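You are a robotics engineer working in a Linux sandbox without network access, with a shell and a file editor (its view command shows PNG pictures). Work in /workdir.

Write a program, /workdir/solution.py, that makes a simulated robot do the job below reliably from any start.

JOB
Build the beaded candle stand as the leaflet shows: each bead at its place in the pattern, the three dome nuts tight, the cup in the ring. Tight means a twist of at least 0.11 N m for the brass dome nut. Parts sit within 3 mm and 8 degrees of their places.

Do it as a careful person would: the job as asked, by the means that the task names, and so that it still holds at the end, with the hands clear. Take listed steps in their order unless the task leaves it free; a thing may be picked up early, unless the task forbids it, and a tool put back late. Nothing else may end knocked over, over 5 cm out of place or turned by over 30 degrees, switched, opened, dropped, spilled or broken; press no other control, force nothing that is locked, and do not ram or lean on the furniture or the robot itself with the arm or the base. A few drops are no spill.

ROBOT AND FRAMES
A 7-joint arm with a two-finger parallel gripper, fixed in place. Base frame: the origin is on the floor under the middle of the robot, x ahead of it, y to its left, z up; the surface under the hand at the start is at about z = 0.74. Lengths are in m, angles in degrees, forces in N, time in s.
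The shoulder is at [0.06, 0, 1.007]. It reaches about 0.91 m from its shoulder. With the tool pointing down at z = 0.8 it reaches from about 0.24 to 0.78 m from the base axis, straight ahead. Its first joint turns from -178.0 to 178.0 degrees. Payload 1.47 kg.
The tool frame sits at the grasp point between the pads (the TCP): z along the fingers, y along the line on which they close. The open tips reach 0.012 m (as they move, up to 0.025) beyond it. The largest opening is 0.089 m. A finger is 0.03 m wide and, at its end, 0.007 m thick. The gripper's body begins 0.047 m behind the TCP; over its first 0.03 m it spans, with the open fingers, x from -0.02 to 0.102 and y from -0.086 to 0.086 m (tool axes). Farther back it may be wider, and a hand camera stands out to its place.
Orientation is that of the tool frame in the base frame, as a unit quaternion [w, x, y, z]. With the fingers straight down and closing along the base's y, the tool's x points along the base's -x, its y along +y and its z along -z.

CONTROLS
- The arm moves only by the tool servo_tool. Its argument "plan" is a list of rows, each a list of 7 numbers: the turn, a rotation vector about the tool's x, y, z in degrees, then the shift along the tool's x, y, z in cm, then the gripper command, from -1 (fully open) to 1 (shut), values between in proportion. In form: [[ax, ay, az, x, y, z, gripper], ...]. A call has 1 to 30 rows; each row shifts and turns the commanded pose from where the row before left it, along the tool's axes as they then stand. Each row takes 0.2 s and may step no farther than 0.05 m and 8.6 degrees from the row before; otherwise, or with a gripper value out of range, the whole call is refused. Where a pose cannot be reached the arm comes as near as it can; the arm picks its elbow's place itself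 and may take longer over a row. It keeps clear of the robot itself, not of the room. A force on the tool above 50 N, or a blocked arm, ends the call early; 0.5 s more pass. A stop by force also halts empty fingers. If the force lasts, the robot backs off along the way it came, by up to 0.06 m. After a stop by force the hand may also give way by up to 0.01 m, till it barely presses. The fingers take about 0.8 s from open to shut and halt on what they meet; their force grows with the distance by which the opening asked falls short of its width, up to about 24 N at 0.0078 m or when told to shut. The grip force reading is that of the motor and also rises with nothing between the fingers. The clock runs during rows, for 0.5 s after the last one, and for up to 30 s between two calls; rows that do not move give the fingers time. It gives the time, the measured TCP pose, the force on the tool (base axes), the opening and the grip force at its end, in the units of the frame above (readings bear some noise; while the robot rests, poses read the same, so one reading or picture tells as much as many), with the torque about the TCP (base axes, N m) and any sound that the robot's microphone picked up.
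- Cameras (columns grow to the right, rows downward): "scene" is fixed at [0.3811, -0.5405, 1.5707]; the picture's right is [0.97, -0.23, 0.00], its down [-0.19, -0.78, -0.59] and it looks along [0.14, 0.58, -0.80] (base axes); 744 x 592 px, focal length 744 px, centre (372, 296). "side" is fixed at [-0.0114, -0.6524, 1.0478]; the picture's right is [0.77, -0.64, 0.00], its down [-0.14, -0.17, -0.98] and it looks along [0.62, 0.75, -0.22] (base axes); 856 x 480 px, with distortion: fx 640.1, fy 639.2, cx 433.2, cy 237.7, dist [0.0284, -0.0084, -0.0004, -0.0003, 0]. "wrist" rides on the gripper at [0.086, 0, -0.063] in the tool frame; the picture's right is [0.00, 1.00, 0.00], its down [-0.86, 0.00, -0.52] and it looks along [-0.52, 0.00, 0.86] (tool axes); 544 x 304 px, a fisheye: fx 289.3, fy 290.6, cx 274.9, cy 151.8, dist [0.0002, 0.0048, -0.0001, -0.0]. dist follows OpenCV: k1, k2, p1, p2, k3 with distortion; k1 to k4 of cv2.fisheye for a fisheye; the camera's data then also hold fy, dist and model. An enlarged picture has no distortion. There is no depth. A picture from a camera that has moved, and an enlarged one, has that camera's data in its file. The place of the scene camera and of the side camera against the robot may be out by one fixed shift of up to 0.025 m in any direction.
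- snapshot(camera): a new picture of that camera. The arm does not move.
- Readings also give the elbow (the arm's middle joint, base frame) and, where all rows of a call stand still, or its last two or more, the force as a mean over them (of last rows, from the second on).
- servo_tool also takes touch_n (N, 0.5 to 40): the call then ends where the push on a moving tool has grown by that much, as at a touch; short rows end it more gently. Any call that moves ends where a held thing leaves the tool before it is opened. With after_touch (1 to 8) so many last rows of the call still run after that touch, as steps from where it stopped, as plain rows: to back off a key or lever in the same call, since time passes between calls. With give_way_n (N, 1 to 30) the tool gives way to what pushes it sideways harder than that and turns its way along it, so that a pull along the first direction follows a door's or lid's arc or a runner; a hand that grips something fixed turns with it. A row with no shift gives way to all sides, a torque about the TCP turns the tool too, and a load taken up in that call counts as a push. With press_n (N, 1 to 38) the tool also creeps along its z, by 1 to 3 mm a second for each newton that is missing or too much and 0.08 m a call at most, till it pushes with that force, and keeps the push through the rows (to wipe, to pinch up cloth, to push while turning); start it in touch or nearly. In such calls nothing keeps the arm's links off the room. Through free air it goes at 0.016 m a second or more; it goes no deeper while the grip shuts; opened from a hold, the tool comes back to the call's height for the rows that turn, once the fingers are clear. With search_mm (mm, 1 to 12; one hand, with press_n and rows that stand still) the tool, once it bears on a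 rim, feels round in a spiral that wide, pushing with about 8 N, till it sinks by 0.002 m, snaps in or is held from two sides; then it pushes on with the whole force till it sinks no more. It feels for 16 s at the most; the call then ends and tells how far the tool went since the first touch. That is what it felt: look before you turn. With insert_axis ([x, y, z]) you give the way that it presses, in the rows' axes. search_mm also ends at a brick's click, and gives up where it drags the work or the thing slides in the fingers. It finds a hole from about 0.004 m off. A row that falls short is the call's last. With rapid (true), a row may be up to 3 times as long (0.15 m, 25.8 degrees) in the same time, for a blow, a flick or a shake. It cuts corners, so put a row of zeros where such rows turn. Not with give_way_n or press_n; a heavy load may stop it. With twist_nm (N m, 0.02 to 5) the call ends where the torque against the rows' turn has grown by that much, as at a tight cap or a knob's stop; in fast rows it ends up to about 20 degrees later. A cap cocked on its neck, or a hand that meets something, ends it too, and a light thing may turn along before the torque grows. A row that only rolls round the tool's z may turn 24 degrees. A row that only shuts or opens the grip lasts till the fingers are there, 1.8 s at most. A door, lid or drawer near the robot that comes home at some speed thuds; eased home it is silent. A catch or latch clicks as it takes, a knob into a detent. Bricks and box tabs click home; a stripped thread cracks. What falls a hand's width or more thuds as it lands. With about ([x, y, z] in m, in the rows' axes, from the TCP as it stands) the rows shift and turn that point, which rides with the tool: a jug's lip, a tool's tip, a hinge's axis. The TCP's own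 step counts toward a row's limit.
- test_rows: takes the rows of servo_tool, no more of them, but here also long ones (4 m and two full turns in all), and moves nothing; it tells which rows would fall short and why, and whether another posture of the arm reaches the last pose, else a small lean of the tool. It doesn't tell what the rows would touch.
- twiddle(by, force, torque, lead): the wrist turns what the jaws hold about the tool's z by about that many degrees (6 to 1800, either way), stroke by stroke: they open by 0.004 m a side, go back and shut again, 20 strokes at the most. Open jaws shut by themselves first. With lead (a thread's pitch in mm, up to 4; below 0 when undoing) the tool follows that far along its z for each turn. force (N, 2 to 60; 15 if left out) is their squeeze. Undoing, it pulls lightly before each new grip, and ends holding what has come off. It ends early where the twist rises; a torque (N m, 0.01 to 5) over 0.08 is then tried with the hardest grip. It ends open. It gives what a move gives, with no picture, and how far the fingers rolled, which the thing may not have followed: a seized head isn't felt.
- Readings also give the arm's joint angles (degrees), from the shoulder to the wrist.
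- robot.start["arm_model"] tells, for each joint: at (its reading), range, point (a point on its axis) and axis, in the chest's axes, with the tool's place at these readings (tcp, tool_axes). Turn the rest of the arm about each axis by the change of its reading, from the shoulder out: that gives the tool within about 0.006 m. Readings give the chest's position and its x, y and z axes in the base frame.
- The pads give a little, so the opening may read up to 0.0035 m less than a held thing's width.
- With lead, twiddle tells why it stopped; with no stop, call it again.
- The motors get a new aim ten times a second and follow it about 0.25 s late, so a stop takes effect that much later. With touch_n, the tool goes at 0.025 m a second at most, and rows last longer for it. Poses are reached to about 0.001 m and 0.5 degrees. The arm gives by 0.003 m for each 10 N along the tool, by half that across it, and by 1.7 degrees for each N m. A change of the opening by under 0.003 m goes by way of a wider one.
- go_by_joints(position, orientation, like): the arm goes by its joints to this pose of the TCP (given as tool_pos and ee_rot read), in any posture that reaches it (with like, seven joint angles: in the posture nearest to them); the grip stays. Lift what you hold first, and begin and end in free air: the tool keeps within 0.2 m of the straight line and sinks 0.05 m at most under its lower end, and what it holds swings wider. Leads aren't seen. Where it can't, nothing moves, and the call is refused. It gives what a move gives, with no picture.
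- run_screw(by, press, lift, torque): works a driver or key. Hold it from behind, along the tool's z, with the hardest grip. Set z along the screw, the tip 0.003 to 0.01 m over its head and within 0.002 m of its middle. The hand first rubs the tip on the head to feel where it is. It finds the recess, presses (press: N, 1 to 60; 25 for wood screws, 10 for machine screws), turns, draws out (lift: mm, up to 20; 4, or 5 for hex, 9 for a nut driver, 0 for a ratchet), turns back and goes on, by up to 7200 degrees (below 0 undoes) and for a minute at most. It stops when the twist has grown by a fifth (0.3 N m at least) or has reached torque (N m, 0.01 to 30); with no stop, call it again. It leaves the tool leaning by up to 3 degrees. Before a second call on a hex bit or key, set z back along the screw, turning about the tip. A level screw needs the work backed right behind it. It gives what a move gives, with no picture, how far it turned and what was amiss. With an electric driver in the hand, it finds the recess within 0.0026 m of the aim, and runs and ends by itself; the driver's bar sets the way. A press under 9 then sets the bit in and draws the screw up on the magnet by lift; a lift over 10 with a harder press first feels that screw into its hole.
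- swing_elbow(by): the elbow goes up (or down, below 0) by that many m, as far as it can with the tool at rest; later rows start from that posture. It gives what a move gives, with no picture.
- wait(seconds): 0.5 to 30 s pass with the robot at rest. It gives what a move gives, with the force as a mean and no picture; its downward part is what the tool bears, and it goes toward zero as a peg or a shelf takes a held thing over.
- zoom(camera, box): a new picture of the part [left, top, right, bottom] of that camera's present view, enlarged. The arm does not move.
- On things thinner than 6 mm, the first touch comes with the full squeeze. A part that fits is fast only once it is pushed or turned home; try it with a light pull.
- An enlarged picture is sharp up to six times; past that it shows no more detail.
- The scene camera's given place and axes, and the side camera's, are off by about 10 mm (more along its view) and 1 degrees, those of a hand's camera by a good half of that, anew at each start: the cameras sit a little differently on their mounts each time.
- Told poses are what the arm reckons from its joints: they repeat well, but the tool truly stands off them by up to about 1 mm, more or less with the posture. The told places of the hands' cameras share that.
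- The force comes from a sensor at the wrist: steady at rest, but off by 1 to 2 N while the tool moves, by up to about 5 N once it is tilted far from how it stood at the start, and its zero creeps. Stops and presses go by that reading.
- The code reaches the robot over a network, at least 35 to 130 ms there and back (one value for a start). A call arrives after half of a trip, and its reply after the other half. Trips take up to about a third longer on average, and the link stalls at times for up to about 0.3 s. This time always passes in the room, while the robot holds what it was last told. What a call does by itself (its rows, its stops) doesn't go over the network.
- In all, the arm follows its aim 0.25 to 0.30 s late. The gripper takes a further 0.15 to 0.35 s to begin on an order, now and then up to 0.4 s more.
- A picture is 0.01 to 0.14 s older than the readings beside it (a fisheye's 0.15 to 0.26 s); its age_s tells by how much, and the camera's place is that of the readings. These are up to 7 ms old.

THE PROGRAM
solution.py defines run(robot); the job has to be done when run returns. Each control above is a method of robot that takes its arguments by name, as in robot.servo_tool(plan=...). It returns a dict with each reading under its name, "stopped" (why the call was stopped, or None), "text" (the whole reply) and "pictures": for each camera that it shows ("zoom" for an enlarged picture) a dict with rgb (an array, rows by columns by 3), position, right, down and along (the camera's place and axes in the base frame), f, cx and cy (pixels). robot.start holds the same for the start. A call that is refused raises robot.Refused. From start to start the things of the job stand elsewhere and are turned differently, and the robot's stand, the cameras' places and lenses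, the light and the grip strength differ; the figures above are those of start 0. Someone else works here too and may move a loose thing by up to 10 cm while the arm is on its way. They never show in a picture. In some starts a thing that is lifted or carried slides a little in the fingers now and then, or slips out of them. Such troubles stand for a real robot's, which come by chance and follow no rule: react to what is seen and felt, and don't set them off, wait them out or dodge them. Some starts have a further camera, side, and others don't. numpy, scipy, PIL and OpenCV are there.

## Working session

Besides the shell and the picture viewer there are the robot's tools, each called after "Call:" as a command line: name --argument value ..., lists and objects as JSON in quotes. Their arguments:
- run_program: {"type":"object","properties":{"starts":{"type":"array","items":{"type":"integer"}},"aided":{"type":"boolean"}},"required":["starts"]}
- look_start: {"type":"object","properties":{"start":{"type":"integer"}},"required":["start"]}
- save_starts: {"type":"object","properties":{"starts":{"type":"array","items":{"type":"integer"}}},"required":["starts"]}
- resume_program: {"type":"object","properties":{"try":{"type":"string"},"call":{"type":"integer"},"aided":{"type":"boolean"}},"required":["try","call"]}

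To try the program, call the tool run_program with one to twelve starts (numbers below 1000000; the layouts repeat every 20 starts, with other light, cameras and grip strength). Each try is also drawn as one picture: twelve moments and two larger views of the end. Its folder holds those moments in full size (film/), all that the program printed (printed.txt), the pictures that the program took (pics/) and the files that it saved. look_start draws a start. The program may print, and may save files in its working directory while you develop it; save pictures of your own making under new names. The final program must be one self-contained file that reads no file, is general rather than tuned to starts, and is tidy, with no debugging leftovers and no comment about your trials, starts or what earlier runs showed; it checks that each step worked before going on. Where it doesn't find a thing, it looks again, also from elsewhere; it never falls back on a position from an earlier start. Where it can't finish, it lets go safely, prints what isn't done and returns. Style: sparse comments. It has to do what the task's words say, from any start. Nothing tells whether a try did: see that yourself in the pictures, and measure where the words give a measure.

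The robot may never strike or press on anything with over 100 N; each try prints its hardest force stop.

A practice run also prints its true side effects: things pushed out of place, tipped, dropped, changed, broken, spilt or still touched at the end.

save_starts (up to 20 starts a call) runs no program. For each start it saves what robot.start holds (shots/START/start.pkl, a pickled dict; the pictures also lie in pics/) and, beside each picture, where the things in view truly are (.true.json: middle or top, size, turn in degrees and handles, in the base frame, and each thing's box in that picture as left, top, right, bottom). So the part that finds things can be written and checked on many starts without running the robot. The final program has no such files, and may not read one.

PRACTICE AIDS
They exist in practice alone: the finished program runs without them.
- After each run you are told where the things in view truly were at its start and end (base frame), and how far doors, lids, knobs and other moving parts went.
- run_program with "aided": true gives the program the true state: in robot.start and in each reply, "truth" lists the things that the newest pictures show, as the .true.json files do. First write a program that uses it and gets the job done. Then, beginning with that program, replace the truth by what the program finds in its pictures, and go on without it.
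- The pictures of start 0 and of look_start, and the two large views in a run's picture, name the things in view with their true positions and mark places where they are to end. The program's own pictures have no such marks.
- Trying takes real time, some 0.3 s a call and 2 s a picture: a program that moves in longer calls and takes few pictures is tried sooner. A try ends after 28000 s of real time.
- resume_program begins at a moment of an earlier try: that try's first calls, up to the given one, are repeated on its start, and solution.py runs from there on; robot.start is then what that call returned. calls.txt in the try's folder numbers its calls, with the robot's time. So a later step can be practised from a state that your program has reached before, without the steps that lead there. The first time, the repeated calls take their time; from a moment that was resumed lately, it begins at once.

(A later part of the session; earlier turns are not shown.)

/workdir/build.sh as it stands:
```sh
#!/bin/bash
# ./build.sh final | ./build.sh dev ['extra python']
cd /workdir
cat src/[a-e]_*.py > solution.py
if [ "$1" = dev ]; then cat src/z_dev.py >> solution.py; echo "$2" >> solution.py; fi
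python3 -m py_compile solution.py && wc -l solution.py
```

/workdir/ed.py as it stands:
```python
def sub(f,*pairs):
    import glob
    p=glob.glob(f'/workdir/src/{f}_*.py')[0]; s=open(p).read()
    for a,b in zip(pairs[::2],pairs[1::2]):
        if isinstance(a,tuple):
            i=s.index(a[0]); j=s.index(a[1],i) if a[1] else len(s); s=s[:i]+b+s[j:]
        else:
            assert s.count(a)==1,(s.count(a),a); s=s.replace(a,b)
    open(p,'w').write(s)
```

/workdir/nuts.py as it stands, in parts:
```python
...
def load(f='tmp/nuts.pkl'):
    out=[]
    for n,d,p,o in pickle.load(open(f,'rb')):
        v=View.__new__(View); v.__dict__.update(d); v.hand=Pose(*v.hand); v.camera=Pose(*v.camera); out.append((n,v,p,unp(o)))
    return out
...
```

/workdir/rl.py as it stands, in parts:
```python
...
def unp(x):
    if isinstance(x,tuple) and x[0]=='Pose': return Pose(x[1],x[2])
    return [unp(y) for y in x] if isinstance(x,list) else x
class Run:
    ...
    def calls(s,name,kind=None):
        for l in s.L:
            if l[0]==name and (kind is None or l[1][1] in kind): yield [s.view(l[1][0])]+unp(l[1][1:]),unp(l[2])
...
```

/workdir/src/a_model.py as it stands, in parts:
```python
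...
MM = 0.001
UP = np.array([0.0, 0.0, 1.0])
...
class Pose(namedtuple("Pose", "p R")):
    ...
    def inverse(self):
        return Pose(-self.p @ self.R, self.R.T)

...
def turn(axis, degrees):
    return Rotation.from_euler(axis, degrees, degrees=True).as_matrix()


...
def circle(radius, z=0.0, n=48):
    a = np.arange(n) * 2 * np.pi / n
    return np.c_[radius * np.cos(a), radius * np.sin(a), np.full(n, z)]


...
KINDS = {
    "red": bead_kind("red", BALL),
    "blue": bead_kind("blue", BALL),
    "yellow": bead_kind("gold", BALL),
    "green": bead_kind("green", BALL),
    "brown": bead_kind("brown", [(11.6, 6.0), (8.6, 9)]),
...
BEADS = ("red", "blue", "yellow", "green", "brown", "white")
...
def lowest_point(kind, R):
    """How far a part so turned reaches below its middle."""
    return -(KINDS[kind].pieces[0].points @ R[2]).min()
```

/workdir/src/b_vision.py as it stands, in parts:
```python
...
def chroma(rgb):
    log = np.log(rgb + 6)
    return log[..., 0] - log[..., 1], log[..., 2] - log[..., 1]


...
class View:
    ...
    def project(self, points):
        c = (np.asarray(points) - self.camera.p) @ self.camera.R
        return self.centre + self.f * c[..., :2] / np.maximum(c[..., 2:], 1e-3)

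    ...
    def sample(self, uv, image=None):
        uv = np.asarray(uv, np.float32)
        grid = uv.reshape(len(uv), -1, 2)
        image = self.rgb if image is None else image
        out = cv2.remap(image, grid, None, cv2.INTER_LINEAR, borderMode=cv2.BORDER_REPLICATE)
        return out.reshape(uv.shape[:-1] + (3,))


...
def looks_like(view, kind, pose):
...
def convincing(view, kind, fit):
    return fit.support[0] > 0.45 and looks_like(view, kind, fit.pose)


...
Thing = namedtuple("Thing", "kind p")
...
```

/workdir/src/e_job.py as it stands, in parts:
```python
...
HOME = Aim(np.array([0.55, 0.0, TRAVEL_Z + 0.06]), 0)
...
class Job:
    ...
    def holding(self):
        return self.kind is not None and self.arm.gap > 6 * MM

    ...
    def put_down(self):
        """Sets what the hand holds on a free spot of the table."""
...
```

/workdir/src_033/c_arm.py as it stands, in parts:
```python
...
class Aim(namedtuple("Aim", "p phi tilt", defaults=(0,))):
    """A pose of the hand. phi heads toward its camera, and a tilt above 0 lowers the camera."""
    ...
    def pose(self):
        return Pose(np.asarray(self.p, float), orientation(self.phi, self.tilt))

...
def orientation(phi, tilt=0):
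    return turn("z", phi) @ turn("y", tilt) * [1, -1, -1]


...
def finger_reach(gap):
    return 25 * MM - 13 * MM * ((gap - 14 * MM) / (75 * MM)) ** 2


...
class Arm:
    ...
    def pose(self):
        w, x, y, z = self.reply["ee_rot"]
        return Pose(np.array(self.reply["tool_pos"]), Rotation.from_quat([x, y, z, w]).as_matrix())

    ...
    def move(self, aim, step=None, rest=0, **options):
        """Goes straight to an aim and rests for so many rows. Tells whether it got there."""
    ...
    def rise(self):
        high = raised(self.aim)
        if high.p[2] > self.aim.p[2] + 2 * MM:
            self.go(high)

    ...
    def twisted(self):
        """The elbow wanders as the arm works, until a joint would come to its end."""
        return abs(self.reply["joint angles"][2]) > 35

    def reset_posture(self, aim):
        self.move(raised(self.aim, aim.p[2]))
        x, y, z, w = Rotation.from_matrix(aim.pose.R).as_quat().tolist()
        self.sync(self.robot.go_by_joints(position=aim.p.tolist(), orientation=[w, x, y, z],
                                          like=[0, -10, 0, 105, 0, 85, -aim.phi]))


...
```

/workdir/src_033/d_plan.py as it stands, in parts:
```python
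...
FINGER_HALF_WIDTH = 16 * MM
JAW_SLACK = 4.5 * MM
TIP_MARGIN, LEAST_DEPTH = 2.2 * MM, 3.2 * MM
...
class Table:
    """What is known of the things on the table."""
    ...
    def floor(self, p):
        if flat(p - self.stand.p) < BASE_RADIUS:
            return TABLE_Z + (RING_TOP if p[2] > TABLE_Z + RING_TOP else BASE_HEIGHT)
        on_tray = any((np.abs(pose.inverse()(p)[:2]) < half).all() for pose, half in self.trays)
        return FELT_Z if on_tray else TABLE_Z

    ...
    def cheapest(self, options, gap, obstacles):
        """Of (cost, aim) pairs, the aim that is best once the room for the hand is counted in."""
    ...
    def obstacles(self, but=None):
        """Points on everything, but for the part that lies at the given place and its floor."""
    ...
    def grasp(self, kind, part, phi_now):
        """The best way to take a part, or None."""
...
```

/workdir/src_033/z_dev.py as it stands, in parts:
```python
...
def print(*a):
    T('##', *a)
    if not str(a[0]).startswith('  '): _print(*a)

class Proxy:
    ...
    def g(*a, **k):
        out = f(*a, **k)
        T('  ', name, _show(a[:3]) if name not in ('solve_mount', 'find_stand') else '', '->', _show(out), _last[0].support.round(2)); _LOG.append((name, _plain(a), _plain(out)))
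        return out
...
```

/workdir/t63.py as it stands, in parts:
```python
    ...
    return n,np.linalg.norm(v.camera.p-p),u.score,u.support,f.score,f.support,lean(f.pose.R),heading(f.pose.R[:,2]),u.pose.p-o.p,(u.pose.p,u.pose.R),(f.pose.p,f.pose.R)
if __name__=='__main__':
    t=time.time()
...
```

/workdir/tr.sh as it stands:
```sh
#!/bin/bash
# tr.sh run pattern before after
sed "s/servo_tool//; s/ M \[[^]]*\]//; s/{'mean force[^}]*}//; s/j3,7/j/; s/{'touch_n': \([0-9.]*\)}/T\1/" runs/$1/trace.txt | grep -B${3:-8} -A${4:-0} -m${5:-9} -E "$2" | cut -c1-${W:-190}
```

```bash
cd /workdir && python3 - <<'E'
from ed import sub
sub('b',
'''    if not convincing(view, kind, best):
        return None
    p, R = best.pose
''','''    mere_paper = kind == "white" and best.support[0] < 0.72 and best.support[1:].max() < 0.4
    if mere_paper or not convincing(view, kind, best):
        return None
    p, R = best.pose
''')
E
cat > t67.py <<'E'
import re,glob,numpy as np
np.set_printoptions(suppress=True,precision=1,linewidth=150)
def P(m): return np.array(re.search(r't [\d.]+ \[([^\]]*)\]',m).group(1).split(','),float)
for d in sorted(glob.glob('runs/022*')+glob.glob('runs/033*')):
    t=open(d+'/trace.txt').read()
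    if '== step 21' not in t: continue
    L=t[t.index('== step 21'):].split('\n')
    st=[np.array(re.search(r'-> \[([^\]]*)\]',l).group(1).split(),float) for l in L if 'find_stand' in l][0]
    i=[k for k,l in enumerate(L) if 'find_fitted' in l and 'ring' in l][-1]
    ring=np.array(re.search(r'-> \[([^\]]*)\]',L[i]).group(1).split(),float); rphi=re.search(r'phi (\S+)',L[i-1]).group(1)
    i=[k for k,l in enumerate(L) if 'find_held' in l][-1]
    held=np.array(re.search(r'-> \[([^\]]*)\]',L[i]).group(1).split(),float); ln=re.findall(r'lean (\S+) to (\S+)',L[i])[1]
    T=[l for l in L[i:] if 'touch_n' in l]
    phi=np.radians(float(re.search(r'phi (\S+)',T[0]).group(1))); R=np.array([[np.cos(phi),np.sin(phi)],[np.sin(phi),-np.cos(phi)]])
    cup=[np.array(re.search(r'-> \[([^\]]*)\]',l).group(1).split(),float) for l in L if 'find_fitted' in l and 'cup' in l and '-> [' in l][-1]
    print(d[-2:],len(T),'phi',round(np.degrees(phi)),'rphi',rphi,'ring-st',(ring-st)[:2]*1e3,'cup-ring',(cup-ring)[:2]*1e3,'held',held*1e3,ln,'end-ring(tool)',R@(P(T[-1])-ring)[:2]*1e3,'z1 %.1f'%((P(T[0])-P(T[-1]))[2]*1e3))
E
python3 t67.py
```

```text
41 3 phi -29 rphi 89.9 ring-st [ 0.2 -0.3] cup-ring [-0.6  0.4] held [-0.2 -0.1 25.4] ('179.6', '-31') end-ring(tool) [-0.4 -0.1] z1 10.1
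42 1 phi -29 rphi -89.9 ring-st [ 0.  -1.1] cup-ring [ 0.  -0.2] held [-0.8 -0.1 25.6] ('179.9', '8') end-ring(tool) [0.9 0.1] z1 0.0
43 3 phi -29 rphi -89.8 ring-st [0.7 0. ] cup-ring [0. 0.] held [-0.5 -0.2 24.8] ('179.6', '-26') end-ring(tool) [0.5 0.1] z1 9.8
44 3 phi 29 rphi -89.8 ring-st [0.2 0.3] cup-ring [-0.1 -0.6] held [-1.1 -0.2 25.4] ('179.5', '-29') end-ring(tool) [0.7 0.5] z1 9.9
45 2 phi 30 rphi -89.8 ring-st [ 0.  -0.3] cup-ring [-0.1 -0.6] held [-0.8  0.  25.4] ('179.4', '-14') end-ring(tool) [0.5 0.4] z1 10.1
46 13 phi -30 rphi 90.0 ring-st [0.2 0.3] cup-ring [-0.6  1. ] held [-0.1  0.1 24.5] ('179.6', '-23') end-ring(tool) [-1.1 -0.4] z1 7.8
47 3 phi 30 rphi -90.3 ring-st [ 0.1 -0.2] cup-ring [-0.5 -1.2] held [-0.6  0.1 25.4] ('179.6', '-21') end-ring(tool) [-0.6  0.7] z1 9.5
48 3 phi 29 rphi -89.7 ring-st [ 0.8 -0.3] cup-ring [-0.8 -0.5] held [-0.1 -0.1 25.4] ('179.9', '-32') end-ring(tool) [-0.7 -0. ] z1 10.2
49 3 phi -29 rphi -90.2 ring-st [ 0.4 -0.2] cup-ring [-0.4  0.2] held [-0.1 -0.3 25.3] ('179.8', '-142') end-ring(tool) [-0.4 -0.3] z1 9.7
50 2 phi 30 rphi -89.9 ring-st [-0.1 -0.6] cup-ring [-0.5 -0.2] held [-0.1 -0.7 24.9] ('179.7', '-103') end-ring(tool) [-0.2  0.4] z1 9.8
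51 2 phi -30 rphi -89.9 ring-st [ 0.4 -0.5] cup-ring [-0.2  0.2] held [-0.4 -0.1 25.8] ('179.8', '-105') end-ring(tool) [ 0.1 -0.2] z1 9.4
52 2 phi 30 rphi -90.2 ring-st [ 0.2 -0.5] cup-ring [-0.3  0.1] held [-0.7 -0.1 25.2] ('179.5', '3') end-ring(tool) [0.8 0.1] z1 9.6
53 2 phi 30 rphi -90.1 ring-st [ 0.6 -0.6] cup-ring [-0.3 -0.2] held [-0.9  0.  25.2] ('179.2', '-37') end-ring(tool) [1.  0.3] z1 9.5
54 1 phi -29 rphi -89.7 ring-st [-0.1 -1. ] cup-ring [-0.2  0.3] held [-0.2 -0.3 24.8] ('179.7', '-15') end-ring(tool) [0.  0.2] z1 0.0
55 3 phi -30 rphi -90.0 ring-st [ 0.4 -0.9] cup-ring [-0.3  0.3] held [-0.3 -0.4 25.1] ('179.7', '1') end-ring(tool) [-0.1  0.2] z1 9.5
56 3 phi -29 rphi 89.7 ring-st [0.2 0.2] cup-ring [-0.6  0.2] held [-0.5 -0.1 25. ] ('179.5', '-8') end-ring(tool) [0.1 0.4] z1 9.9
57 15 phi -30 rphi 90.1 ring-st [-0.3 -0.2] cup-ring [-1.7  1.4] held [ 0.2 -0.2 24.4] ('179.6', '1') end-ring(tool) [-3.  -0.5] z1 7.9
58 3 phi -30 rphi -90.3 ring-st [ 0.  -0.7] cup-ring [-0.5  0.4] held [-0.5 -0.3 25.5] ('179.7', '-23') end-ring(tool) [0.1 0.3] z1 10.3
59 3 phi 29 rphi -89.8 ring-st [0.1 0.2] cup-ring [-0.6 -0.4] held [-0.1 -0.1 25.3] ('179.6', '-33') end-ring(tool) [-0.6  0.3] z1 10.5
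60 4 phi 30 rphi 90.0 ring-st [-0.4 -0.1] cup-ring [-0.8 -0.6] held [-0.2 -0.3 25.3] ('179.6', '-37') end-ring(tool) [-0.3  0.4] z1 7.3
61 1 phi -30 rphi -90.0 ring-st [ 0.1 -0.1] cup-ring [-0.1 -0.2] held [ 0.5 -0.3 25.2] ('179.6', '-15') end-ring(tool) [-0.6  0.2] z1 0.0
62 3 phi -29 rphi -89.8 ring-st [-0.2 -0.6] cup-ring [-0.6  0.5] held [-1.3  0.  26.3] ('179.9', '-20') end-ring(tool) [ 0.4 -0. ] z1 9.6
64 3 phi -29 rphi -90.1 ring-st [ 0.5 -0.5] cup-ring [-0.9  0.1] held [ 0.  -0.1 25.3] ('179.7', '-21') end-ring(tool) [-0.8  0.4] z1 7.6
```

```bash
cd /workdir && sed -n '490,492p' runs/033_start63/calls.txt | cut -c1-150; ./build.sh dev 'RESUME=("033_start63",20)'
```

```text
490 1038.9 s servo_tool
491 1042.3 s servo_tool
492 1042.4 s zoom
1663 solution.py
```

Call:
resume_program --try "033_start63" --call 491

```text
start 63: the program ran to its end; ended at 1524 s after 219 calls; force stops 0; side effects: none; picture: runs/034_start63/film.png
truly, at the start (base frame, m): brown wooden bead middle [0.74, 0.128, 0.757], turned -90.0 degrees; brown wooden bead middle [0.387, 0.163, 0.749], turned -106.0 degrees; brown wooden bead middle [0.623, 0.195, 0.757], turned 149.0 degrees; red round bead middle [0.578, 0.128, 0.757], turned -90.0 degrees; yellow round bead middle [0.519, 0.299, 0.749], turned 94.0 degrees; blue round bead middle [0.578, 0.242, 0.757], turned -90.0 degrees; blue round bead middle [0.669, 0.231, 0.757], turned -40.0 degrees; red round bead middle [0.76, 0.181, 0.757], turned 164.0 degrees; yellow round bead middle [0.521, 0.158, 0.757], turned 98.0 degrees; yellow round bead middle [0.578, 0.185, 0.757], turned -90.0 degrees; blue round bead middle [0.735, 0.36, 0.749], turned 49.0 degrees; red round bead middle [0.697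, 0.117, 0.757], turned -72.0 degrees; white faceted bead middle [0.632, 0.128, 0.757], turned -90.0 degrees; white faceted bead middle [0.686, 0.185, 0.757], turned -90.0 degrees; white faceted bead middle [0.484, 0.362, 0.749], turned 152.0 degrees; wooden top ring middle [0.692, -0.22, 0.762], turned -90.0 degrees
truly, at the end (base frame, m): brown wooden bead middle [0.659, -0.02, 0.768], turned 108.0 degrees; brown wooden bead middle [0.582, -0.066, 0.768], turned 2.0 degrees; brown wooden bead middle [0.581, 0.024, 0.768], turned 142.0 degrees; red round bead middle [0.66, -0.02, 0.786], turned -162.0 degrees; yellow round bead middle [0.659, -0.021, 0.822], turned -176.0 degrees; blue round bead middle [0.582, -0.066, 0.786], turned 125.0 degrees; blue round bead middle [0.659, -0.02, 0.804], turned 52.0 degrees; red round bead middle [0.582, -0.066, 0.822], turned 165.0 degrees; yellow round bead middle [0.581, 0.024, 0.786], turned 103.0 degrees; yellow round bead middle [0.582, -0.066, 0.804], turned -89.0 degrees; blue round bead middle [0.581, 0.024, 0.822], turned 150.0 degrees; red round bead middle [0.581, 0.024, 0.804], turned -41.0 degrees; white faceted bead middle [0.582, -0.066, 0.84], turned -160.0 degrees; white faceted bead middle [0.581, 0.024, 0.84], turned -89.0 degrees; white faceted bead middle [0.659, -0.021, 0.84], turned 150.0 degrees; wooden top ring middle [0.607, -0.021, 0.853], turned -90.0 degrees
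dome nut on the back rod: the arm did not get there (stopped in row 1: the held thing left the tool; the commanded pose is now the measured one)
The stand is built.
```

```bash
cd /workdir && W=150 ./tr.sh 034_start63 "find_part.*nut|find_held|##|twiddle|T4.0|T6.0" 0 0 60
```

```text
   find_part (pic484, nut, [ 0.5245 -0.1877  0.757 ]) -> None [0. 0.]
--
   find_part (pic502, nut, [ 0.5184 -0.2184  0.757 ]) -> None [0.74 0.54]
--
   find_part (pic513, nut, [ 0.521 -0.221  0.757]) -> [ 0.521  -0.2208  0.7569] lean 157.6 to -69 yaw -179.3 [0.84 0.58]
--
   find_part (pic528, nut, [ 0.521  -0.2208  0.757 ]) -> [ 0.5189 -0.2212  0.7574] lean 162.7 to -111 yaw 63.9 [0.87 0.94]
--
530  3 T4.0 t 1107.1 [0.5191, -0.2214, 0.7751] phi -171.5 tilt 0.0 F [-0.4, -0.7, 0.2] gap 0.0299 0.1 j 9.6 150.4  
--
536  9 T4.0 t 1118.8 [0.402, -0.0868, 0.7703] phi -99.5 tilt -52.2 F [0.4, -2.4, -2.8] gap 0.022 27.9 j 26.7 160.8  
--
   find_part (pic542, nut, [ 0.4009 -0.0942  0.749 ]) -> [ 0.4023 -0.1165  0.7505] lean 132.0 to 109 yaw -87.7 [0.15 0.11]
--
546  3 T4.0 t 1139.0 [0.4028, -0.1159, 0.7673] phi 109.0 tilt 0.2 F [-0.2, -0.7, 0.2] gap 0.0297 0.1 j -36.0 -133.2  
--
552  9 T4.0 t 1150.0 [0.3824, -0.0136, 0.7703] phi 99.9 tilt -51.8 F [-2.4, 1.8, 2.6] gap 0.0209 27.8 j -44.1 -170.0  
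--
   find_part (pic558, nut, [ 0.3808 -0.0056  0.749 ]) -> [0.3796 0.0095 0.7491] lean 132.2 to 99 yaw -92.7 [0.47 0.2 ]
--
560  3 T4.0 t 1162.7 [0.3793, 0.0089, 0.7664] phi 99.4 tilt -0.2 F [-0.5, -0.9, 0.2] gap 0.0297 0.0 j -19.9 -97.0  
--
566  9 T4.0 t 1173.7 [0.3825, -0.0132, 0.7698] phi 100.2 tilt -51.9 F [-1.6, 2.3, 2.6] gap 0.0209 27.7 j -48.2 -171.5  
--
   find_part (pic572, nut, [ 0.381 -0.006  0.749]) -> [0.3785 0.0107 0.7492] lean 132.6 to 100 yaw -69.3 [0.46 0.16]
--
574  3 T4.0 t 1186.1 [0.3781, 0.0098, 0.7676] phi 100.6 tilt 0.2 F [-0.4, -0.4, 0.3] gap 0.0297 0.2 j -22.5 -96.7  
--
580  9 T4.0 t 1196.8 [0.3824, 0.0051, 0.7699] phi 99.7 tilt -51.9 F [-1.6, 1.7, 2.1] gap 0.0209 28.0 j -50.5 -170.8  
--
   find_part (pic586, nut, [0.3806 0.0136 0.749 ]) -> [0.3777 0.0286 0.7489] lean 135.1 to 102 yaw -58.8 [0.47 0.18]
--
588  3 T4.0 t 1209.6 [0.3779, 0.0284, 0.7673] phi 102.0 tilt 0.1 F [-0.6, 0.0, 0.2] gap 0.0297 0.0 j -23.0 -94.8  
--
594  9 T4.0 t 1220.4 [0.3828, 0.006, 0.7706] phi 100.3 tilt -52.0 F [-1.9, 1.9, 2.5] gap 0.0205 27.6 j -53.4 -172.1  
--
   find_part (pic600, nut, [0.3813 0.0138 0.749 ]) -> [0.3783 0.0297 0.749 ] lean 132.4 to 100 yaw -57.8 [0.46 0.19]
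--
602  3 T4.0 t 1233.3 [0.3781, 0.0304, 0.7671] phi 100.4 tilt 0.1 F [-0.4, -0.6, 0.3] gap 0.0297 0.1 j -25.0 -93.0  
--
## dome nut on the back rod: the arm did not get there (stopped in row 1: the held thing left the tool; the commanded pose is now the measured one)
--
   find_part (pic625, nut, [0.3839 0.0562 0.749 ]) -> [0.3824 0.0574 0.7492] lean 0.1 to -18 yaw -0.0 [0.9 0. ]
--
   find_part (pic642, nut, [0.3823 0.0575 0.749 ]) -> [0.3835 0.0563 0.749 ] lean 0.1 to -83 yaw -0.0 [0.76 0.03]
--
644  3 T4.0 t 1295.9 [0.3828, 0.0566, 0.767] phi 89.8 tilt -0.0 F [0.0, -0.3, 0.1] gap 0.0299 0.0 j -16.7 -79.6  
--
   find_held (pic650, nut, [-0.0003  0.      0.0172] lean 179.9 to 173 yaw 89.8) -> [-0.     -0.0007  0.0174] lean 179.9 to 173 yaw 89.8 [0.78 0.  ]
--
652  11 T4.0 t 1308.9 [0.6576, -0.0198, 0.8886] phi 0.1 tilt -0.0 F [-0.3, -0.1, 0.3] gap 0.0209 27.6 j -21.1 -9.4 stopped in row 11: the force on the
653 twiddle 0 {'by': 1080, 'lead': 0.8, 'torque': 0.145} t 1372.0 [0.6589, -0.0203, 0.8873] phi 179.4 tilt -0.3 F [-0.4, -0.4, -0.2] gap 0.0317 0.0 j 
654 twiddle 0 {'by': 1080, 'lead': 0.8, 'torque': 0.145} t 1432.6 [0.6598, -0.0207, 0.8857] phi 178.9 tilt -0.0 F [-0.6, -0.4, -0.1] gap 0.0317 0.0 j 
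655 twiddle 0 {'by': 1080, 'lead': 0.8, 'torque': 0.145} t 1465.1 [0.6592, -0.0205, 0.8854] phi -13.4 tilt 0.1 F [-0.8, 0.0, -0.3] gap 0.0317 0.1 j -2
--
667  3 T4.0 t 1480.0 [0.5829, -0.1845, 0.7908] phi -120.1 tilt 0.1 F [-0.8, -0.4, -0.6] gap 0.0627 0.1 j -19.7 91.1  
--
   find_held (pic672, cup, [-0.0003  0.      0.0256] lean 179.7 to 9 yaw -116.5) -> [-0.0008 -0.0006  0.0254] lean 179.6 to -40 yaw -116.8 [0.74 0.78 
--
674  8 T4.0 t 1493.3 [0.6093, -0.021, 0.8986] phi 29.8 tilt 0.1 F [-1.4, -0.6, -0.5] gap 0.0528 28.0 j 0.4 -31.7 stopped in row 4: the force on the to
675  6 T6.0 t 1494.5 [0.609, -0.0212, 0.8982] phi 29.8 tilt 0.1 F [-1.6, -0.8, -0.4] gap 0.0528 27.6 j 0.4 -31.7 stopped in row 3: the force on the to
--
677  8 T4.0 t 1497.6 [0.6083, -0.0214, 0.8977] phi 29.8 tilt -0.2 F [-2.0, -0.9, -0.6] gap 0.0528 27.0 j 0.5 -32.2 stopped in row 5: the force on the 
678  6 T6.0 t 1498.9 [0.608, -0.0215, 0.8974] phi 29.8 tilt -0.2 F [-1.7, -0.8, -0.5] gap 0.0528 27.8 j 0.5 -32.2 stopped in row 4: the force on the t
--
680  7 T4.0 t 1501.7 [0.609, -0.0209, 0.8985] phi 30.3 tilt 0.1 F [-1.6, -0.6, -0.6] gap 0.0528 27.6 j 0.5 -32.2 stopped in row 3: the force on the to
681  6 T6.0 t 1503.0 [0.6089, -0.021, 0.8983] phi 30.3 tilt 0.1 F [-1.8, -0.5, -0.7] gap 0.0528 27.3 j 0.5 -32.2 stopped in row 4: the force on the to
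--
683  7 T4.0 t 1506.0 [0.6082, -0.0216, 0.8976] phi 29.8 tilt -0.2 F [-2.0, 0.3, -0.9] gap 0.0528 27.7 j 0.5 -32.3 stopped in row 4: the force on the t
684  6 T6.0 t 1507.3 [0.6079, -0.0213, 0.8973] phi 29.8 tilt -0.0 F [-1.9, 0.0, -0.3] gap 0.0528 27.5 j 0.4 -31.5 stopped in row 4: the force on the t
--
686  7 T4.0 t 1510.4 [0.6081, -0.0216, 0.8972] phi 29.8 tilt -0.1 F [-1.9, 0.0, -0.8] gap 0.0528 27.6 j 0.5 -32.2 stopped in row 4: the force on the t
687  5 T6.0 t 1511.9 [0.6078, -0.0213, 0.8953] phi 30.3 tilt -0.3 F [-1.6, -0.2, -0.2] gap 0.0528 28.1 j 0.6 -32.5 stopped in row 4: the force on the 
--
689  6 T4.0 t 1514.6 [0.6087, -0.0218, 0.8981] phi 29.8 tilt -0.0 F [-1.5, 0.1, -0.6] gap 0.0528 27.5 j 0.5 -32.0 stopped in row 3: the force on the t
690  6 T6.0 t 1515.9 [0.6086, -0.0218, 0.898] phi 29.8 tilt -0.0 F [-1.9, 0.1, -0.7] gap 0.0528 27.7 j 0.5 -31.9 stopped in row 4: the force on the to
--
692  6 T4.0 t 1519.1 [0.6079, -0.0209, 0.8877] phi 29.8 tilt -0.0 F [-1.1, 0.1, 2.0] gap 0.0528 26.5 j 0.5 -31.8  
--
## The stand is built.
```

```bash
cd /workdir && python3 - <<'E'
from ed import sub
sub('d',
('''                if upright:
                    cost += 12 * (tilt != 0)
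''','''        aim = self.cheapest(options, width + 2 * JAW_SLACK, self.obstacles(part.p))'''),
'''                righting, left = righting_tilt(kind, part.R[:, 2] @ R)
                cost += 12 * (tilt != 0) if upright else 0.6 * left
                for extra, local in holds:
                    if kind == "nut" and not upright:
                        extra += 4 * max(least_height(local, width, righting) - k.radius, 0) / MM
                    options.append((cost + extra, Aim(part.p - R @ local, phi, tilt)))
''',
('''        down = -orientation(0, tilt)[2]
''','''        obstacles = self.obstacles()
'''),'''        underside = lowest_point(kind, orientation(0, tilt) @ held.R)
        height = max(underside + 0.5 * MM, least_height(held.p, gap, tilt))
''',
('def righting_tilt',''),'''def least_height(local, gap, tilt):
    """How low a point of the tilted hand can go before the finger tips come near the floor."""
    down = -orientation(0, tilt)[2]
    return FINGER_HALF_WIDTH * abs(down[0]) + (finger_reach(gap) * UP - local) @ down + TIP_MARGIN


def righting_tilt(kind, axis):
    """The hand's tilt that best stands up a part with this axis in the hand, and the lean left."""
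    tilts = np.arange(-52, 26)
    up = -axis[0] * np.sin(np.radians(tilts)) - axis[2] * np.cos(np.radians(tilts))
    leans = np.degrees(np.arccos(np.clip(np.abs(up) if kind in BEADS else up, -1, 1)))
    # A nut that would topple back is first laid on its side.
    goal = 90 if kind == "nut" and leans.min() > 45 else 0
    best = np.abs(leans - goal).argmin()
    return tilts[best], leans[best]
''')
sub('e',
'''        arm.rise()
        if self.holding():
            self.put_down()
''','''        arm.rise()
        if arm.twisted():
            arm.reset_posture(HOME)
        if self.holding():
            self.put_down()
''',
'''        self.kind = self.held = None
        if arm.twisted():
            arm.reset_posture(HOME)
''','''        self.kind = self.held = None
''')
E
cat > t68.py <<'E'
from rl import *
def table(run,i):
    c=pickle.load(open(f'runs/{run}/ck.pkl','rb'))[i]; t=Table()
    for k,v in c['table'].items(): setattr(t,k,unp(v))
    t.loose=[Thing(*x) for x in t.loose]; t.fitted=[Thing(*x) for x in t.fitted]; return t
if __name__=='__main__':
  t=table('033_start63',20); t.loose=[x for x in t.loose if x.kind!='nut']
  for p in ([.4,-.1,.749],[.519,-.221,.757]):
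    for L in (162,132,90,60):
      for a in (0,100,180):
        part=Pose(np.array(p),turn('z',a)@turn('y',L)); t0=time.time(); g=t.grasp('nut',part,0)
        if not g: print(L,a,None); continue
        h=g.aim.pose.inverse()@part; rt=righting_tilt('nut',h.R[:,2]); pd=t.put_down('nut',h,g.aim,.021)
        print(L,a,round(g.aim.phi),g.aim.tilt,(h.p*1e3).round(1),np.round(rt),'drop %.1f'%(((pd.pose@h).p[2]-.74-lowest_point('nut',(pd.pose@h).R))*1e3),'%.1fs'%(time.time()-t0))
  r=Run('034_start63')
  for a,o in r.calls('find_part',('nut',)):
    if a[0].n==502:
        v=a[0]; print(looks_like(v,'nut',Pose(a[2],np.eye(3))),looks_like(v,'yellow',Pose(a[2],np.eye(3))))
E
python3 t68.py
```

```text
162 0 0 5 [-8.   0.  20.2] [-52. 105.] drop 1.4 0.2s
162 100 100 5 [-8.   0.  20.2] [-52. 105.] drop 1.4 0.2s
162 180 -160 5 [-8.   0.  20.2] [-52. 106.] drop 1.4 0.2s
132 0 0 5 [-8.   0.  20.5] [-37.  90.] drop 0.5 0.2s
132 100 100 5 [-8.   0.  20.5] [-37.  90.] drop 0.5 0.1s
132 180 -160 5 [-8.   0.  20.5] [-39.  90.] drop 0.5 0.2s
90 0 0 10 [-8.   0.  20.9] [-52.  28.] drop 0.5 0.2s
90 100 100 10 [-8.   0.  20.9] [-52.  28.] drop 0.5 0.2s
90 180 -170 0 [-8.   0.  21.5] [-52.  39.] drop 0.5 0.2s
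60 0 0 10 [-8.   0.  21.5] [-50.   0.] drop 1.5 0.2s
60 100 100 10 [-8.   0.  21.5] [-50.   0.] drop 1.5 0.2s
60 180 -170 0 [-8.   0.  21.5] [-52.  12.] drop 0.5 0.2s
162 0 10 5 [-8.   0.  20.2] [-52. 105.] drop 1.4 0.3s
162 100 90 0 [-8.   0.  21.5] [-52. 110.] drop 0.8 0.3s
162 180 -180 10 [-4.   0.  21.6] [-52. 100.] drop 3.5 0.3s
132 0 0 5 [-8.   0.  20.5] [-37.  90.] drop 0.5 0.2s
132 100 40 5 [-8.   0.  20.5] [-52.  93.] drop 0.9 0.4s
132 180 0 -10 [ 0.   0.  21.1] [25. 97.] drop 2.1 0.2s
90 0 10 10 [-8.   0.  20.9] [-52.  30.] drop 0.5 0.3s
90 100 90 0 [-8.   0.  21.5] [-52.  39.] drop 0.5 0.4s
90 180 -180 -5 [-8.   0.  21.5] [-52.  43.] drop 0.5 0.2s
60 0 0 5 [-8.   0.  21.5] [-52.   3.] drop 1.1 0.3s
60 100 90 0 [-8.   0.  21.5] [-52.  12.] drop 0.5 0.4s
60 180 -180 -5 [-8.   0.  21.5] [-52.  13.] drop 0.5 0.3s
False True
```

```bash
cd /workdir && cat > t69.py <<'E'
from rl import *
def vals(v,kind,p):
    k=KINDS[kind]
    disc=np.concatenate([circle(k.radius*s) for s in (.55,.65,.75)]); rgb=v.sample(v.project(p+disc@v.camera.R.T))
    a,b=chroma(rgb); deep=b<=np.percentile(b,35)
    return np.r_[np.median(a[deep]/-b[deep]),np.median(a[deep]),np.median(b[deep]),np.median(rgb[deep],0)]
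for run,ns in (('034_start63',(502,513,528)),('033_start63',(520,525,539))):
    r=Run(run)
    for a,o in r.calls('find_part',('nut',)):
        if a[0].n in ns: print(a[0].n,vals(a[0],'nut',o.p if o else np.array([.5183,-.2206,.7568])).round(2))
Y={'yellow':[],'nut':[]}
for f in sorted(glob.glob('runs/033*')+glob.glob('runs/022*')):
    r=Run(f[5:])
    for a,o in r.calls('find_part',('nut','yellow')):
        if o: Y[a[1]].append(vals(a[0],a[1],o.p))
for k in Y: print(k,len(Y[k])); print(np.percentile(Y[k],[0,2,10,50,90,98,100],axis=0).round(2))
E
python3 t69.py; grep "pic502" runs/034_start63/trace.txt
```

```text
502 [  0.16   0.14  -0.85 254.8  220.37  90.57]
513 [  0.24   0.22  -0.92 252.14 201.17  77.  ]
528 [  0.28   0.32  -1.11 134.9   96.44  27.86]
520 [  0.25   0.23  -0.91 245.38 194.61  74.41]
525 [  0.26   0.29  -1.07 127.88  94.58  28.3 ]
539 [  0.27   0.26  -0.96 164.43 126.04  44.77]
yellow 173
[[  0.11   0.25  -2.35 122.75  90.15   6.39]
 [  0.13   0.26  -2.17 138.05 103.5    7.82]
 [  0.13   0.26  -2.01 145.9  107.81   9.99]
 [  0.14   0.27  -1.88 180.4  136.92  15.6 ]
 [  0.16   0.29  -1.79 206.27 157.71  19.53]
 [  0.16   0.29  -1.64 218.5  166.76  21.24]
 [  0.21   0.3   -1.4  231.15 177.28  22.61]]
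nut 204
[[  0.25   0.23  -1.33  88.09  61.25  13.3 ]
 [  0.27   0.29  -1.25  98.61  69.65  16.3 ]
 [  0.27   0.31  -1.19 114.57  80.09  20.93]
 [  0.28   0.32  -1.14 130.35  91.59  25.85]
 [  0.29   0.35  -1.07 143.21 100.64  29.23]
 [  0.3    0.36  -1.04 149.65 106.26  32.1 ]
 [  0.31   0.37  -0.91 245.38 194.61  74.41]]
   find_part (pic502, nut, [ 0.5184 -0.2184  0.757 ]) -> None [0.74 0.54]
   find_part (pic502, yellow, [ 0.5184 -0.2184  0.757 ]) -> [ 0.5135 -0.2274  0.6915] lean 0.1 to 68 yaw -2.9 [0.78 0.27 0.  ]
```

```bash
cd /workdir && python3 - <<'E'
from ed import sub
sub('b',
'''    return "yellow" if np.median(a[deep] / -b[deep]) < 0.21 else "nut"
''','''    pure = np.median(b[deep]) < -1.15 and np.median(a[deep] / -b[deep]) < 0.22
    return "yellow" if pure else "nut"
''')
sub('z',
'''    if q and sys._getframe(1).f_code.co_name != 'put_down':
''','''    if q and sys._getframe(1).f_code.co_name != 'put_down' and (q[0] is not None or q.pop(0)):
''',
'''        a.move(Aim(*(x + share * (y - x) for x, y in zip(a.aim, hi))))
''','''        share, tl = share if isinstance(share, tuple) else (share, 0)
        a.move(Aim(*(x + share * (y - x) for x, y in zip(a.aim, hi)))._replace(tilt=tl))
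''')
E
python3 - <<'E'
import pickle
for r in (53,56,61,64):
    c=pickle.load(open(f'/workdir/runs/033_start{r}/ck.pkl','rb')); print(r,{i:c[i]['call'] for i in (17,18,19,20,21)})
E
./build.sh dev 'RESUME=("033_start61",18); DROPS={"nut":[(0,-45),(0.2,-30),None,(0,-50),(0.3,20),None,(0,-40),(0.4,-45),None]}'
```

```text
53 {17: 473, 18: 492, 19: 554, 20: 581, 21: 616}
56 {17: 384, 18: 403, 19: 465, 20: 486, 21: 509}
61 {17: 382, 18: 401, 19: 422, 20: 443, 21: 464}
64 {17: 356, 18: 375, 19: 396, 20: 419, 21: 440}
1672 solution.py
```

Call:
resume_program --try "033_start61" --call 401

```text
start 61: the program ran to its end; ended at 1869 s after 493 calls; force stops 0; side effects: none; picture: runs/035_start61/film.png
truly, at the start (base frame, m): brown wooden bead middle [0.74, 0.128, 0.757], turned -90.0 degrees; brown wooden bead middle [0.353, 0.068, 0.749], turned -43.0 degrees; brown wooden bead middle [0.632, 0.185, 0.757], turned -90.0 degrees; red round bead middle [0.578, 0.128, 0.757], turned -90.0 degrees; yellow round bead middle [0.449, 0.215, 0.749], turned 172.0 degrees; blue round bead middle [0.578, 0.242, 0.757], turned -90.0 degrees; blue round bead middle [0.685, 0.342, 0.749], turned 35.0 degrees; red round bead middle [0.74, 0.185, 0.757], turned -90.0 degrees; yellow round bead middle [0.409, 0.09, 0.749], turned 140.0 degrees; yellow round bead middle [0.552, 0.193, 0.757], turned 42.0 degrees; blue round bead middle [0.748, 0.234, 0.757], turned 26.0 degrees; red round bead middle [0.686, 0.128, 0.757], turned -90.0 degrees; white faceted bead middle [0.632, 0.128, 0.757], turned -90.0 degrees; white faceted bead middle [0.686, 0.185, 0.757], turned -90.0 degrees; white faceted bead middle [0.632, 0.242, 0.757], turned -90.0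 degrees; wooden top ring middle [0.692, -0.22, 0.762], turned -90.0 degrees
truly, at the end (base frame, m): brown wooden bead middle [0.581, 0.023, 0.768], turned 165.0 degrees; brown wooden bead middle [0.581, -0.066, 0.768], turned 55.0 degrees; brown wooden bead middle [0.66, -0.021, 0.768], turned 9.0 degrees; red round bead middle [0.659, -0.021, 0.786], turned -159.0 degrees; yellow round bead middle [0.582, -0.067, 0.804], turned 171.0 degrees; blue round bead middle [0.582, -0.067, 0.786], turned 1.0 degrees; blue round bead middle [0.581, 0.024, 0.822], turned -23.0 degrees; red round bead middle [0.582, -0.067, 0.822], turned 105.0 degrees; yellow round bead middle [0.581, 0.023, 0.786], turned -157.0 degrees; yellow round bead middle [0.659, -0.021, 0.822], turned 112.0 degrees; blue round bead middle [0.659, -0.02, 0.804], turned -146.0 degrees; red round bead middle [0.581, 0.024, 0.804], turned 121.0 degrees; white faceted bead middle [0.581, -0.067, 0.84], turned -159.0 degrees; white faceted bead middle [0.659, -0.021, 0.84], turned -30.0 degrees; white faceted bead middle [0.581, 0.024, 0.84], turned -58.0 degrees; wooden top ring middle [0.607, -0.021, 0.853], turned -89.0 degrees
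DROP nut 0
dome nut on the front right rod: forced slip
DROP nut 0.2
dome nut on the front right rod: forced slip
DROP nut 0
dome nut on the front left rod: forced slip
DROP nut 0.3
dome nut on the front left rod: forced slip
DROP nut 0
dome nut on the back rod: forced slip
DROP nut 0.4
dome nut on the back rod: forced slip
The stand is built.
```

```bash
cd /workdir; W=130 ./tr.sh 035_start61 "find_part.*nut|find_held|##|DROP|gap 0.02[0-2].*j.*the force on" 0 0 90 | grep -v '^--'
```

```text
   find_part (pic407, nut, [ 0.4518 -0.1108  0.749 ]) -> [ 0.4514 -0.1127  0.749 ] lean 0.0 to -91 yaw -0.0 [0.69 0.09]
DROP nut 0 [ 0.4492 -0.1012  0.9178]
## dome nut on the front right rod: forced slip
   find_part (pic431, nut, [ 0.4554 -0.1211  0.749 ]) -> None [0.99 0.  ]
   find_part (pic432, nut, [0.4795 0.0099 0.749 ]) -> [0.4797 0.011  0.7491] lean 0.1 to 147 yaw 0.0 [0.83 0.  ]
   find_part (pic440, nut, [ 0.4573 -0.1214  0.749 ]) -> [ 0.4562 -0.1234  0.7491] lean 0.0 to 18 yaw -0.0 [0.82 0.58]
   find_part (pic446, nut, [ 0.5115 -0.2934  0.757 ]) -> [ 0.5115 -0.2941  0.7569] lean 0.1 to 72 yaw -0.0 [0.78 0.01]
   find_part (pic451, nut, [ 0.4561 -0.1234  0.749 ]) -> [ 0.4565 -0.1202  0.7496] lean 178.0 to 176 yaw 152.5 [0.86 0.91]
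   find_part (pic467, nut, [0.3807 0.0775 0.749 ]) -> [0.3825 0.0824 0.7491] lean 131.9 to 116 yaw -105.8 [0.42 0.34]
   find_part (pic483, nut, [0.38   0.0993 0.749 ]) -> [0.3796 0.1004 0.7509] lean 91.3 to 99 yaw -53.1 [0.59 0.24]
   find_part (pic497, nut, [0.3812 0.0775 0.749 ]) -> [0.3813 0.0739 0.749 ] lean 0.1 to -72 yaw -0.0 [0.66 0.14]
DROP nut 0.2 [0.4221 0.0557 0.9147]
## dome nut on the front right rod: forced slip
   find_part (pic521, nut, [0.4402 0.1509 0.749 ]) -> [0.4393 0.1529 0.7492] lean 0.1 to -98 yaw -0.0 [0.87 0.  ]
   find_part (pic522, nut, [0.4805 0.0109 0.749 ]) -> [0.4799 0.0112 0.7491] lean 0.1 to 141 yaw 0.0 [0.85 0.  ]
   find_part (pic534, nut, [ 0.5115 -0.2934  0.757 ]) -> [ 0.5115 -0.2933  0.7569] lean 0.1 to 50 yaw -0.0 [0.8  0.02]
   find_part (pic539, nut, [0.4393 0.1531 0.749 ]) -> [0.4394 0.1516 0.7491] lean 0.1 to -44 yaw -0.0 [0.65 0.09]
   find_held (pic547, nut, [-0.      0.      0.0176] lean 179.8 to 169 yaw 90.0) -> [-0.0002 -0.0004  0.0174] lean 179.8 to 169 ya
549  11 T4.0 t 841.2 [0.581, -0.0658, 0.8884] phi 0.3 tilt 0.2 F [-0.4, 0.1, 0.3] gap 0.0209 28.3 j -8.2 -9.2 stopped in row 11: t
   find_part (pic560, nut, [0.4799 0.0112 0.749 ]) -> [0.4806 0.0097 0.749 ] lean 0.0 to -43 yaw -0.0 [0.75 0.01]
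DROP nut 0 [0.473  0.0193 0.9197]
## dome nut on the front left rod: forced slip
   find_part (pic584, nut, [0.4735 0.0179 0.749 ]) -> [0.475  0.0163 0.7503] lean 91.8 to -45 yaw -149.4 [0.87 0.  ]
   find_part (pic595, nut, [ 0.5115 -0.2934  0.757 ]) -> [ 0.5114 -0.2936  0.7569] lean 0.1 to 47 yaw -0.0 [0.8  0.02]
   find_part (pic600, nut, [0.4755 0.0156 0.749 ]) -> [0.4765 0.0149 0.7506] lean 92.3 to -46 yaw -143.3 [0.65 0.09]
608  9 T4.0 t 1090.7 [0.4398, 0.0204, 0.7681] phi 120.0 tilt 2.0 F [-0.1, 1.1, 0.6] gap 0.022 28.6 j -10.4 -114.8 stopped in row 9
   find_part (pic614, nut, [0.4407 0.0187 0.749 ]) -> [0.4398 0.0199 0.7507] lean 92.2 to -51 yaw 53.1 [0.63 0.03]
   find_part (pic630, nut, [ 0.441  -0.0168  0.749 ]) -> [ 0.4416 -0.0155  0.7497] lean 0.1 to -95 yaw 0.0 [0.69 0.09]
DROP nut 0.3 [0.4813 0.0017 0.9144]
## dome nut on the front left rod: forced slip
   find_part (pic658, nut, [ 0.5115 -0.2934  0.757 ]) -> [ 0.5117 -0.2942  0.7569] lean 0.1 to 72 yaw -0.0 [0.8  0.01]
   find_part (pic663, nut, [0.4463 0.1277 0.749 ]) -> [0.4463 0.1265 0.7487] lean 131.4 to -94 yaw 124.3 [0.5  0.33]
   find_part (pic670, nut, [0.4463 0.1263 0.749 ]) -> [0.4469 0.1267 0.749 ] lean 130.4 to -94 yaw 82.8 [0.36 0.18]
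   find_part (pic684, nut, [0.421  0.0412 0.749 ]) -> [0.4208 0.0398 0.7507] lean 90.1 to -97 yaw -5.5 [0.81 0.23]
   find_part (pic698, nut, [ 0.4205 -0.0177  0.749 ]) -> [ 0.4214 -0.0147  0.7497] lean 0.1 to -135 yaw 0.0 [0.68 0.04]
   find_held (pic706, nut, [-0.0002  0.      0.0175] lean 179.5 to 10 yaw -99.8) -> [-0.     -0.0004  0.0177] lean 179.5 to 10 yaw
708  11 T4.0 t 1256.4 [0.5786, 0.0238, 0.8887] phi 0.9 tilt 0.1 F [-0.5, 1.4, 0.2] gap 0.0205 28.1 j 9.0 3.6 stopped in row 10: th
   find_part (pic719, nut, [ 0.5117 -0.2942  0.757 ]) -> [ 0.5111 -0.2955  0.7574] lean 0.0 to 51 yaw 0.0 [0.72 0.2 ]
DROP nut 0 [ 0.5108 -0.2823  0.9149]
## dome nut on the back rod: forced slip
   find_part (pic754, nut, [ 0.5629 -0.2223  0.757 ]) -> [ 0.5632 -0.224   0.7568] lean 0.4 to 89 yaw 0.0 [0.84 0.  ]
   find_part (pic759, nut, [ 0.5632 -0.224   0.757 ]) -> [ 0.5626 -0.2253  0.757 ] lean 0.0 to 155 yaw -0.0 [0.39 0.12]
767  9 T4.0 t 1503.3 [0.4009, -0.2243, 0.7676] phi 100.0 tilt -0.0 F [-0.2, 0.4, 0.0] gap 0.0209 28.2 j -18.8 -139.2 stopped in ro
   find_part (pic773, nut, [ 0.4002 -0.2208  0.749 ]) -> [ 0.4003 -0.2203  0.749 ] lean 0.0 to -65 yaw -0.0 [0.72 0.12]
DROP nut 0.4 [ 0.5093 -0.1299  0.9171]
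## dome nut on the back rod: forced slip
   find_part (pic797, nut, [ 0.5178 -0.0868  0.749 ]) -> [ 0.5185 -0.0876  0.7488] lean 0.4 to -53 yaw 0.0 [0.82 0.18]
   find_part (pic812, nut, [ 0.5186 -0.0875  0.749 ]) -> [ 0.5197 -0.0871  0.7496] lean 178.1 to 52 yaw 91.5 [0.87 0.95]
   find_part (pic828, nut, [ 0.4402 -0.0567  0.749 ]) -> [ 0.4379 -0.0626  0.7489] lean 131.9 to -91 yaw 101.5 [0.38 0.16]
   find_part (pic842, nut, [ 0.4405 -0.0583  0.749 ]) -> [ 0.4379 -0.0594  0.7509] lean 88.7 to -100 yaw -22.0 [0.83 0.19]
   find_part (pic856, nut, [ 0.441  -0.0571  0.749 ]) -> [ 0.4419 -0.0553  0.7495] lean 0.1 to 127 yaw 0.0 [0.69 0.01]
   find_held (pic864, nut, [-0.0003  0.      0.0177] lean 179.9 to 15 yaw -99.7) -> [-0.0004 -0.0004  0.0175] lean 179.9 to 15 yaw
866  11 T4.0 t 1676.6 [0.6575, -0.0198, 0.8891] phi 1.1 tilt 0.2 F [0.0, 0.6, 0.5] gap 0.0209 27.8 j -39.1 -17.2 stopped in row 11
   find_held (pic886, cup, [0.     0.     0.0252] lean 179.5 to 25 yaw -89.1) -> [-0.0002 -0.0004  0.025 ] lean 179.7 to 6 yaw -89
## The stand is built.
```

```bash
cd /workdir; cat > t70.py <<'E'
from t68 import *
for run in ('033_start63','033_start60'):
  t=table(run,20); t.loose=[x for x in t.loose if x.kind!='nut']
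  for kind in ('nut',):
    for r in (45,55,64,86,92,100,110,125):
        s=''
        for a in range(0,360,15):
            p=t.stand(turn('z',a)@[r*MM,0,0]); p[2]=t.floor(p)+.009
            s+='#' if t.grasp(kind,Pose(p,np.eye(3)),0) else '.'
        print(kind,'%3d'%r,s)
E
time python3 t70.py
```

```text
nut  45 ........................
nut  55 ........................
nut  64 ........................
nut  86 ..#.#...............#.#.
nut  92 #####.....#..##.....####
nut 100 #################...####
nut 110 #####.#.#########.######
nut 125 ########################
nut  45 ........................
nut  55 ........................
nut  64 ........................
nut  86 ....#...................
nut  92 ..####....#####......#..
nut 100 ..###############...###.
nut 110 ..###.#.#########.####..
nut 125 .#######################
real	7m31.279s
user	7m31.209s
sys	0m0.120s
```

```bash
cd /workdir && ./build.sh final; awk 'length>100 {print FILENAME": "FNR": "length}' src/[a-e]_*.py; grep -nE "open\(|pickle|truth|import " solution.py; cp solution.py final_b.py; ls runs/033_start53; sed -n '/def grasp/,/def ring_grasp/p' solution.py
```

```text
1542 solution.py
src/e_job.py: 235: 101
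2:from collections import namedtuple
3:from functools import partial
5:import cv2
6:import numpy as np
7:from scipy.optimize import least_squares
8:from scipy.spatial.transform import Rotation
calls.txt
ck.pkl
film
film.png
log.pkl
pics
printed.txt
solution.py
trace.txt
    def grasp(self, kind, part, phi_now):
        """The best way to take a part, or None."""
        if kind == "ring":
            return self.ring_grasp(part, phi_now)
        k = KINDS[kind]
        width = 2 * k.radius
        upright = lean(part.R) < UPRIGHT
        height = lowest_point(kind, part.R) - TIP_MARGIN
        wanted = k.depth if part.R[2, 2] > 0.7 else GRASP_DEPTH
        options = []
        for tilt in range(-40, 26, 5):
            sine, cosine = np.sin(np.radians(tilt)), np.cos(np.radians(tilt))
            holds = []
            for shift, cost in SHIFT_COSTS.items():
                deepest = (height - FINGER_HALF_WIDTH * abs(sine) + shift * MM * sine) / cosine
                holds += [(cost + 2 * (wanted - depth) / MM,
                           [shift * MM, 0, finger_reach(width) - depth])
                          for depth in min(wanted, deepest) - np.array([0, 3.4]) * MM
                          if depth >= min(LEAST_DEPTH, wanted)]
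            for phi in headings(part.p, through=0 if upright else heading(part.R[:, 2])):
                R = orientation(phi, tilt)
                cost = 0.01 * abs(phi - phi_now) + 0.15 * abs(tilt)
                righting, left = righting_tilt(kind, part.R[:, 2] @ R)
                cost += 12 * (tilt != 0) if upright else 0.6 * left
                for extra, local in holds:
                    if kind == "nut" and not upright:
                        extra += 4 * max(least_height(local, width, righting) - k.radius, 0) / MM
                    options.append((cost + extra, Aim(part.p - R @ local, phi, tilt)))
        aim = self.cheapest(options, width + 2 * JAW_SLACK, self.obstacles(part.p))
        return aim and Grasp(aim, width)

    def ring_grasp(self, ring, phi_now):
```

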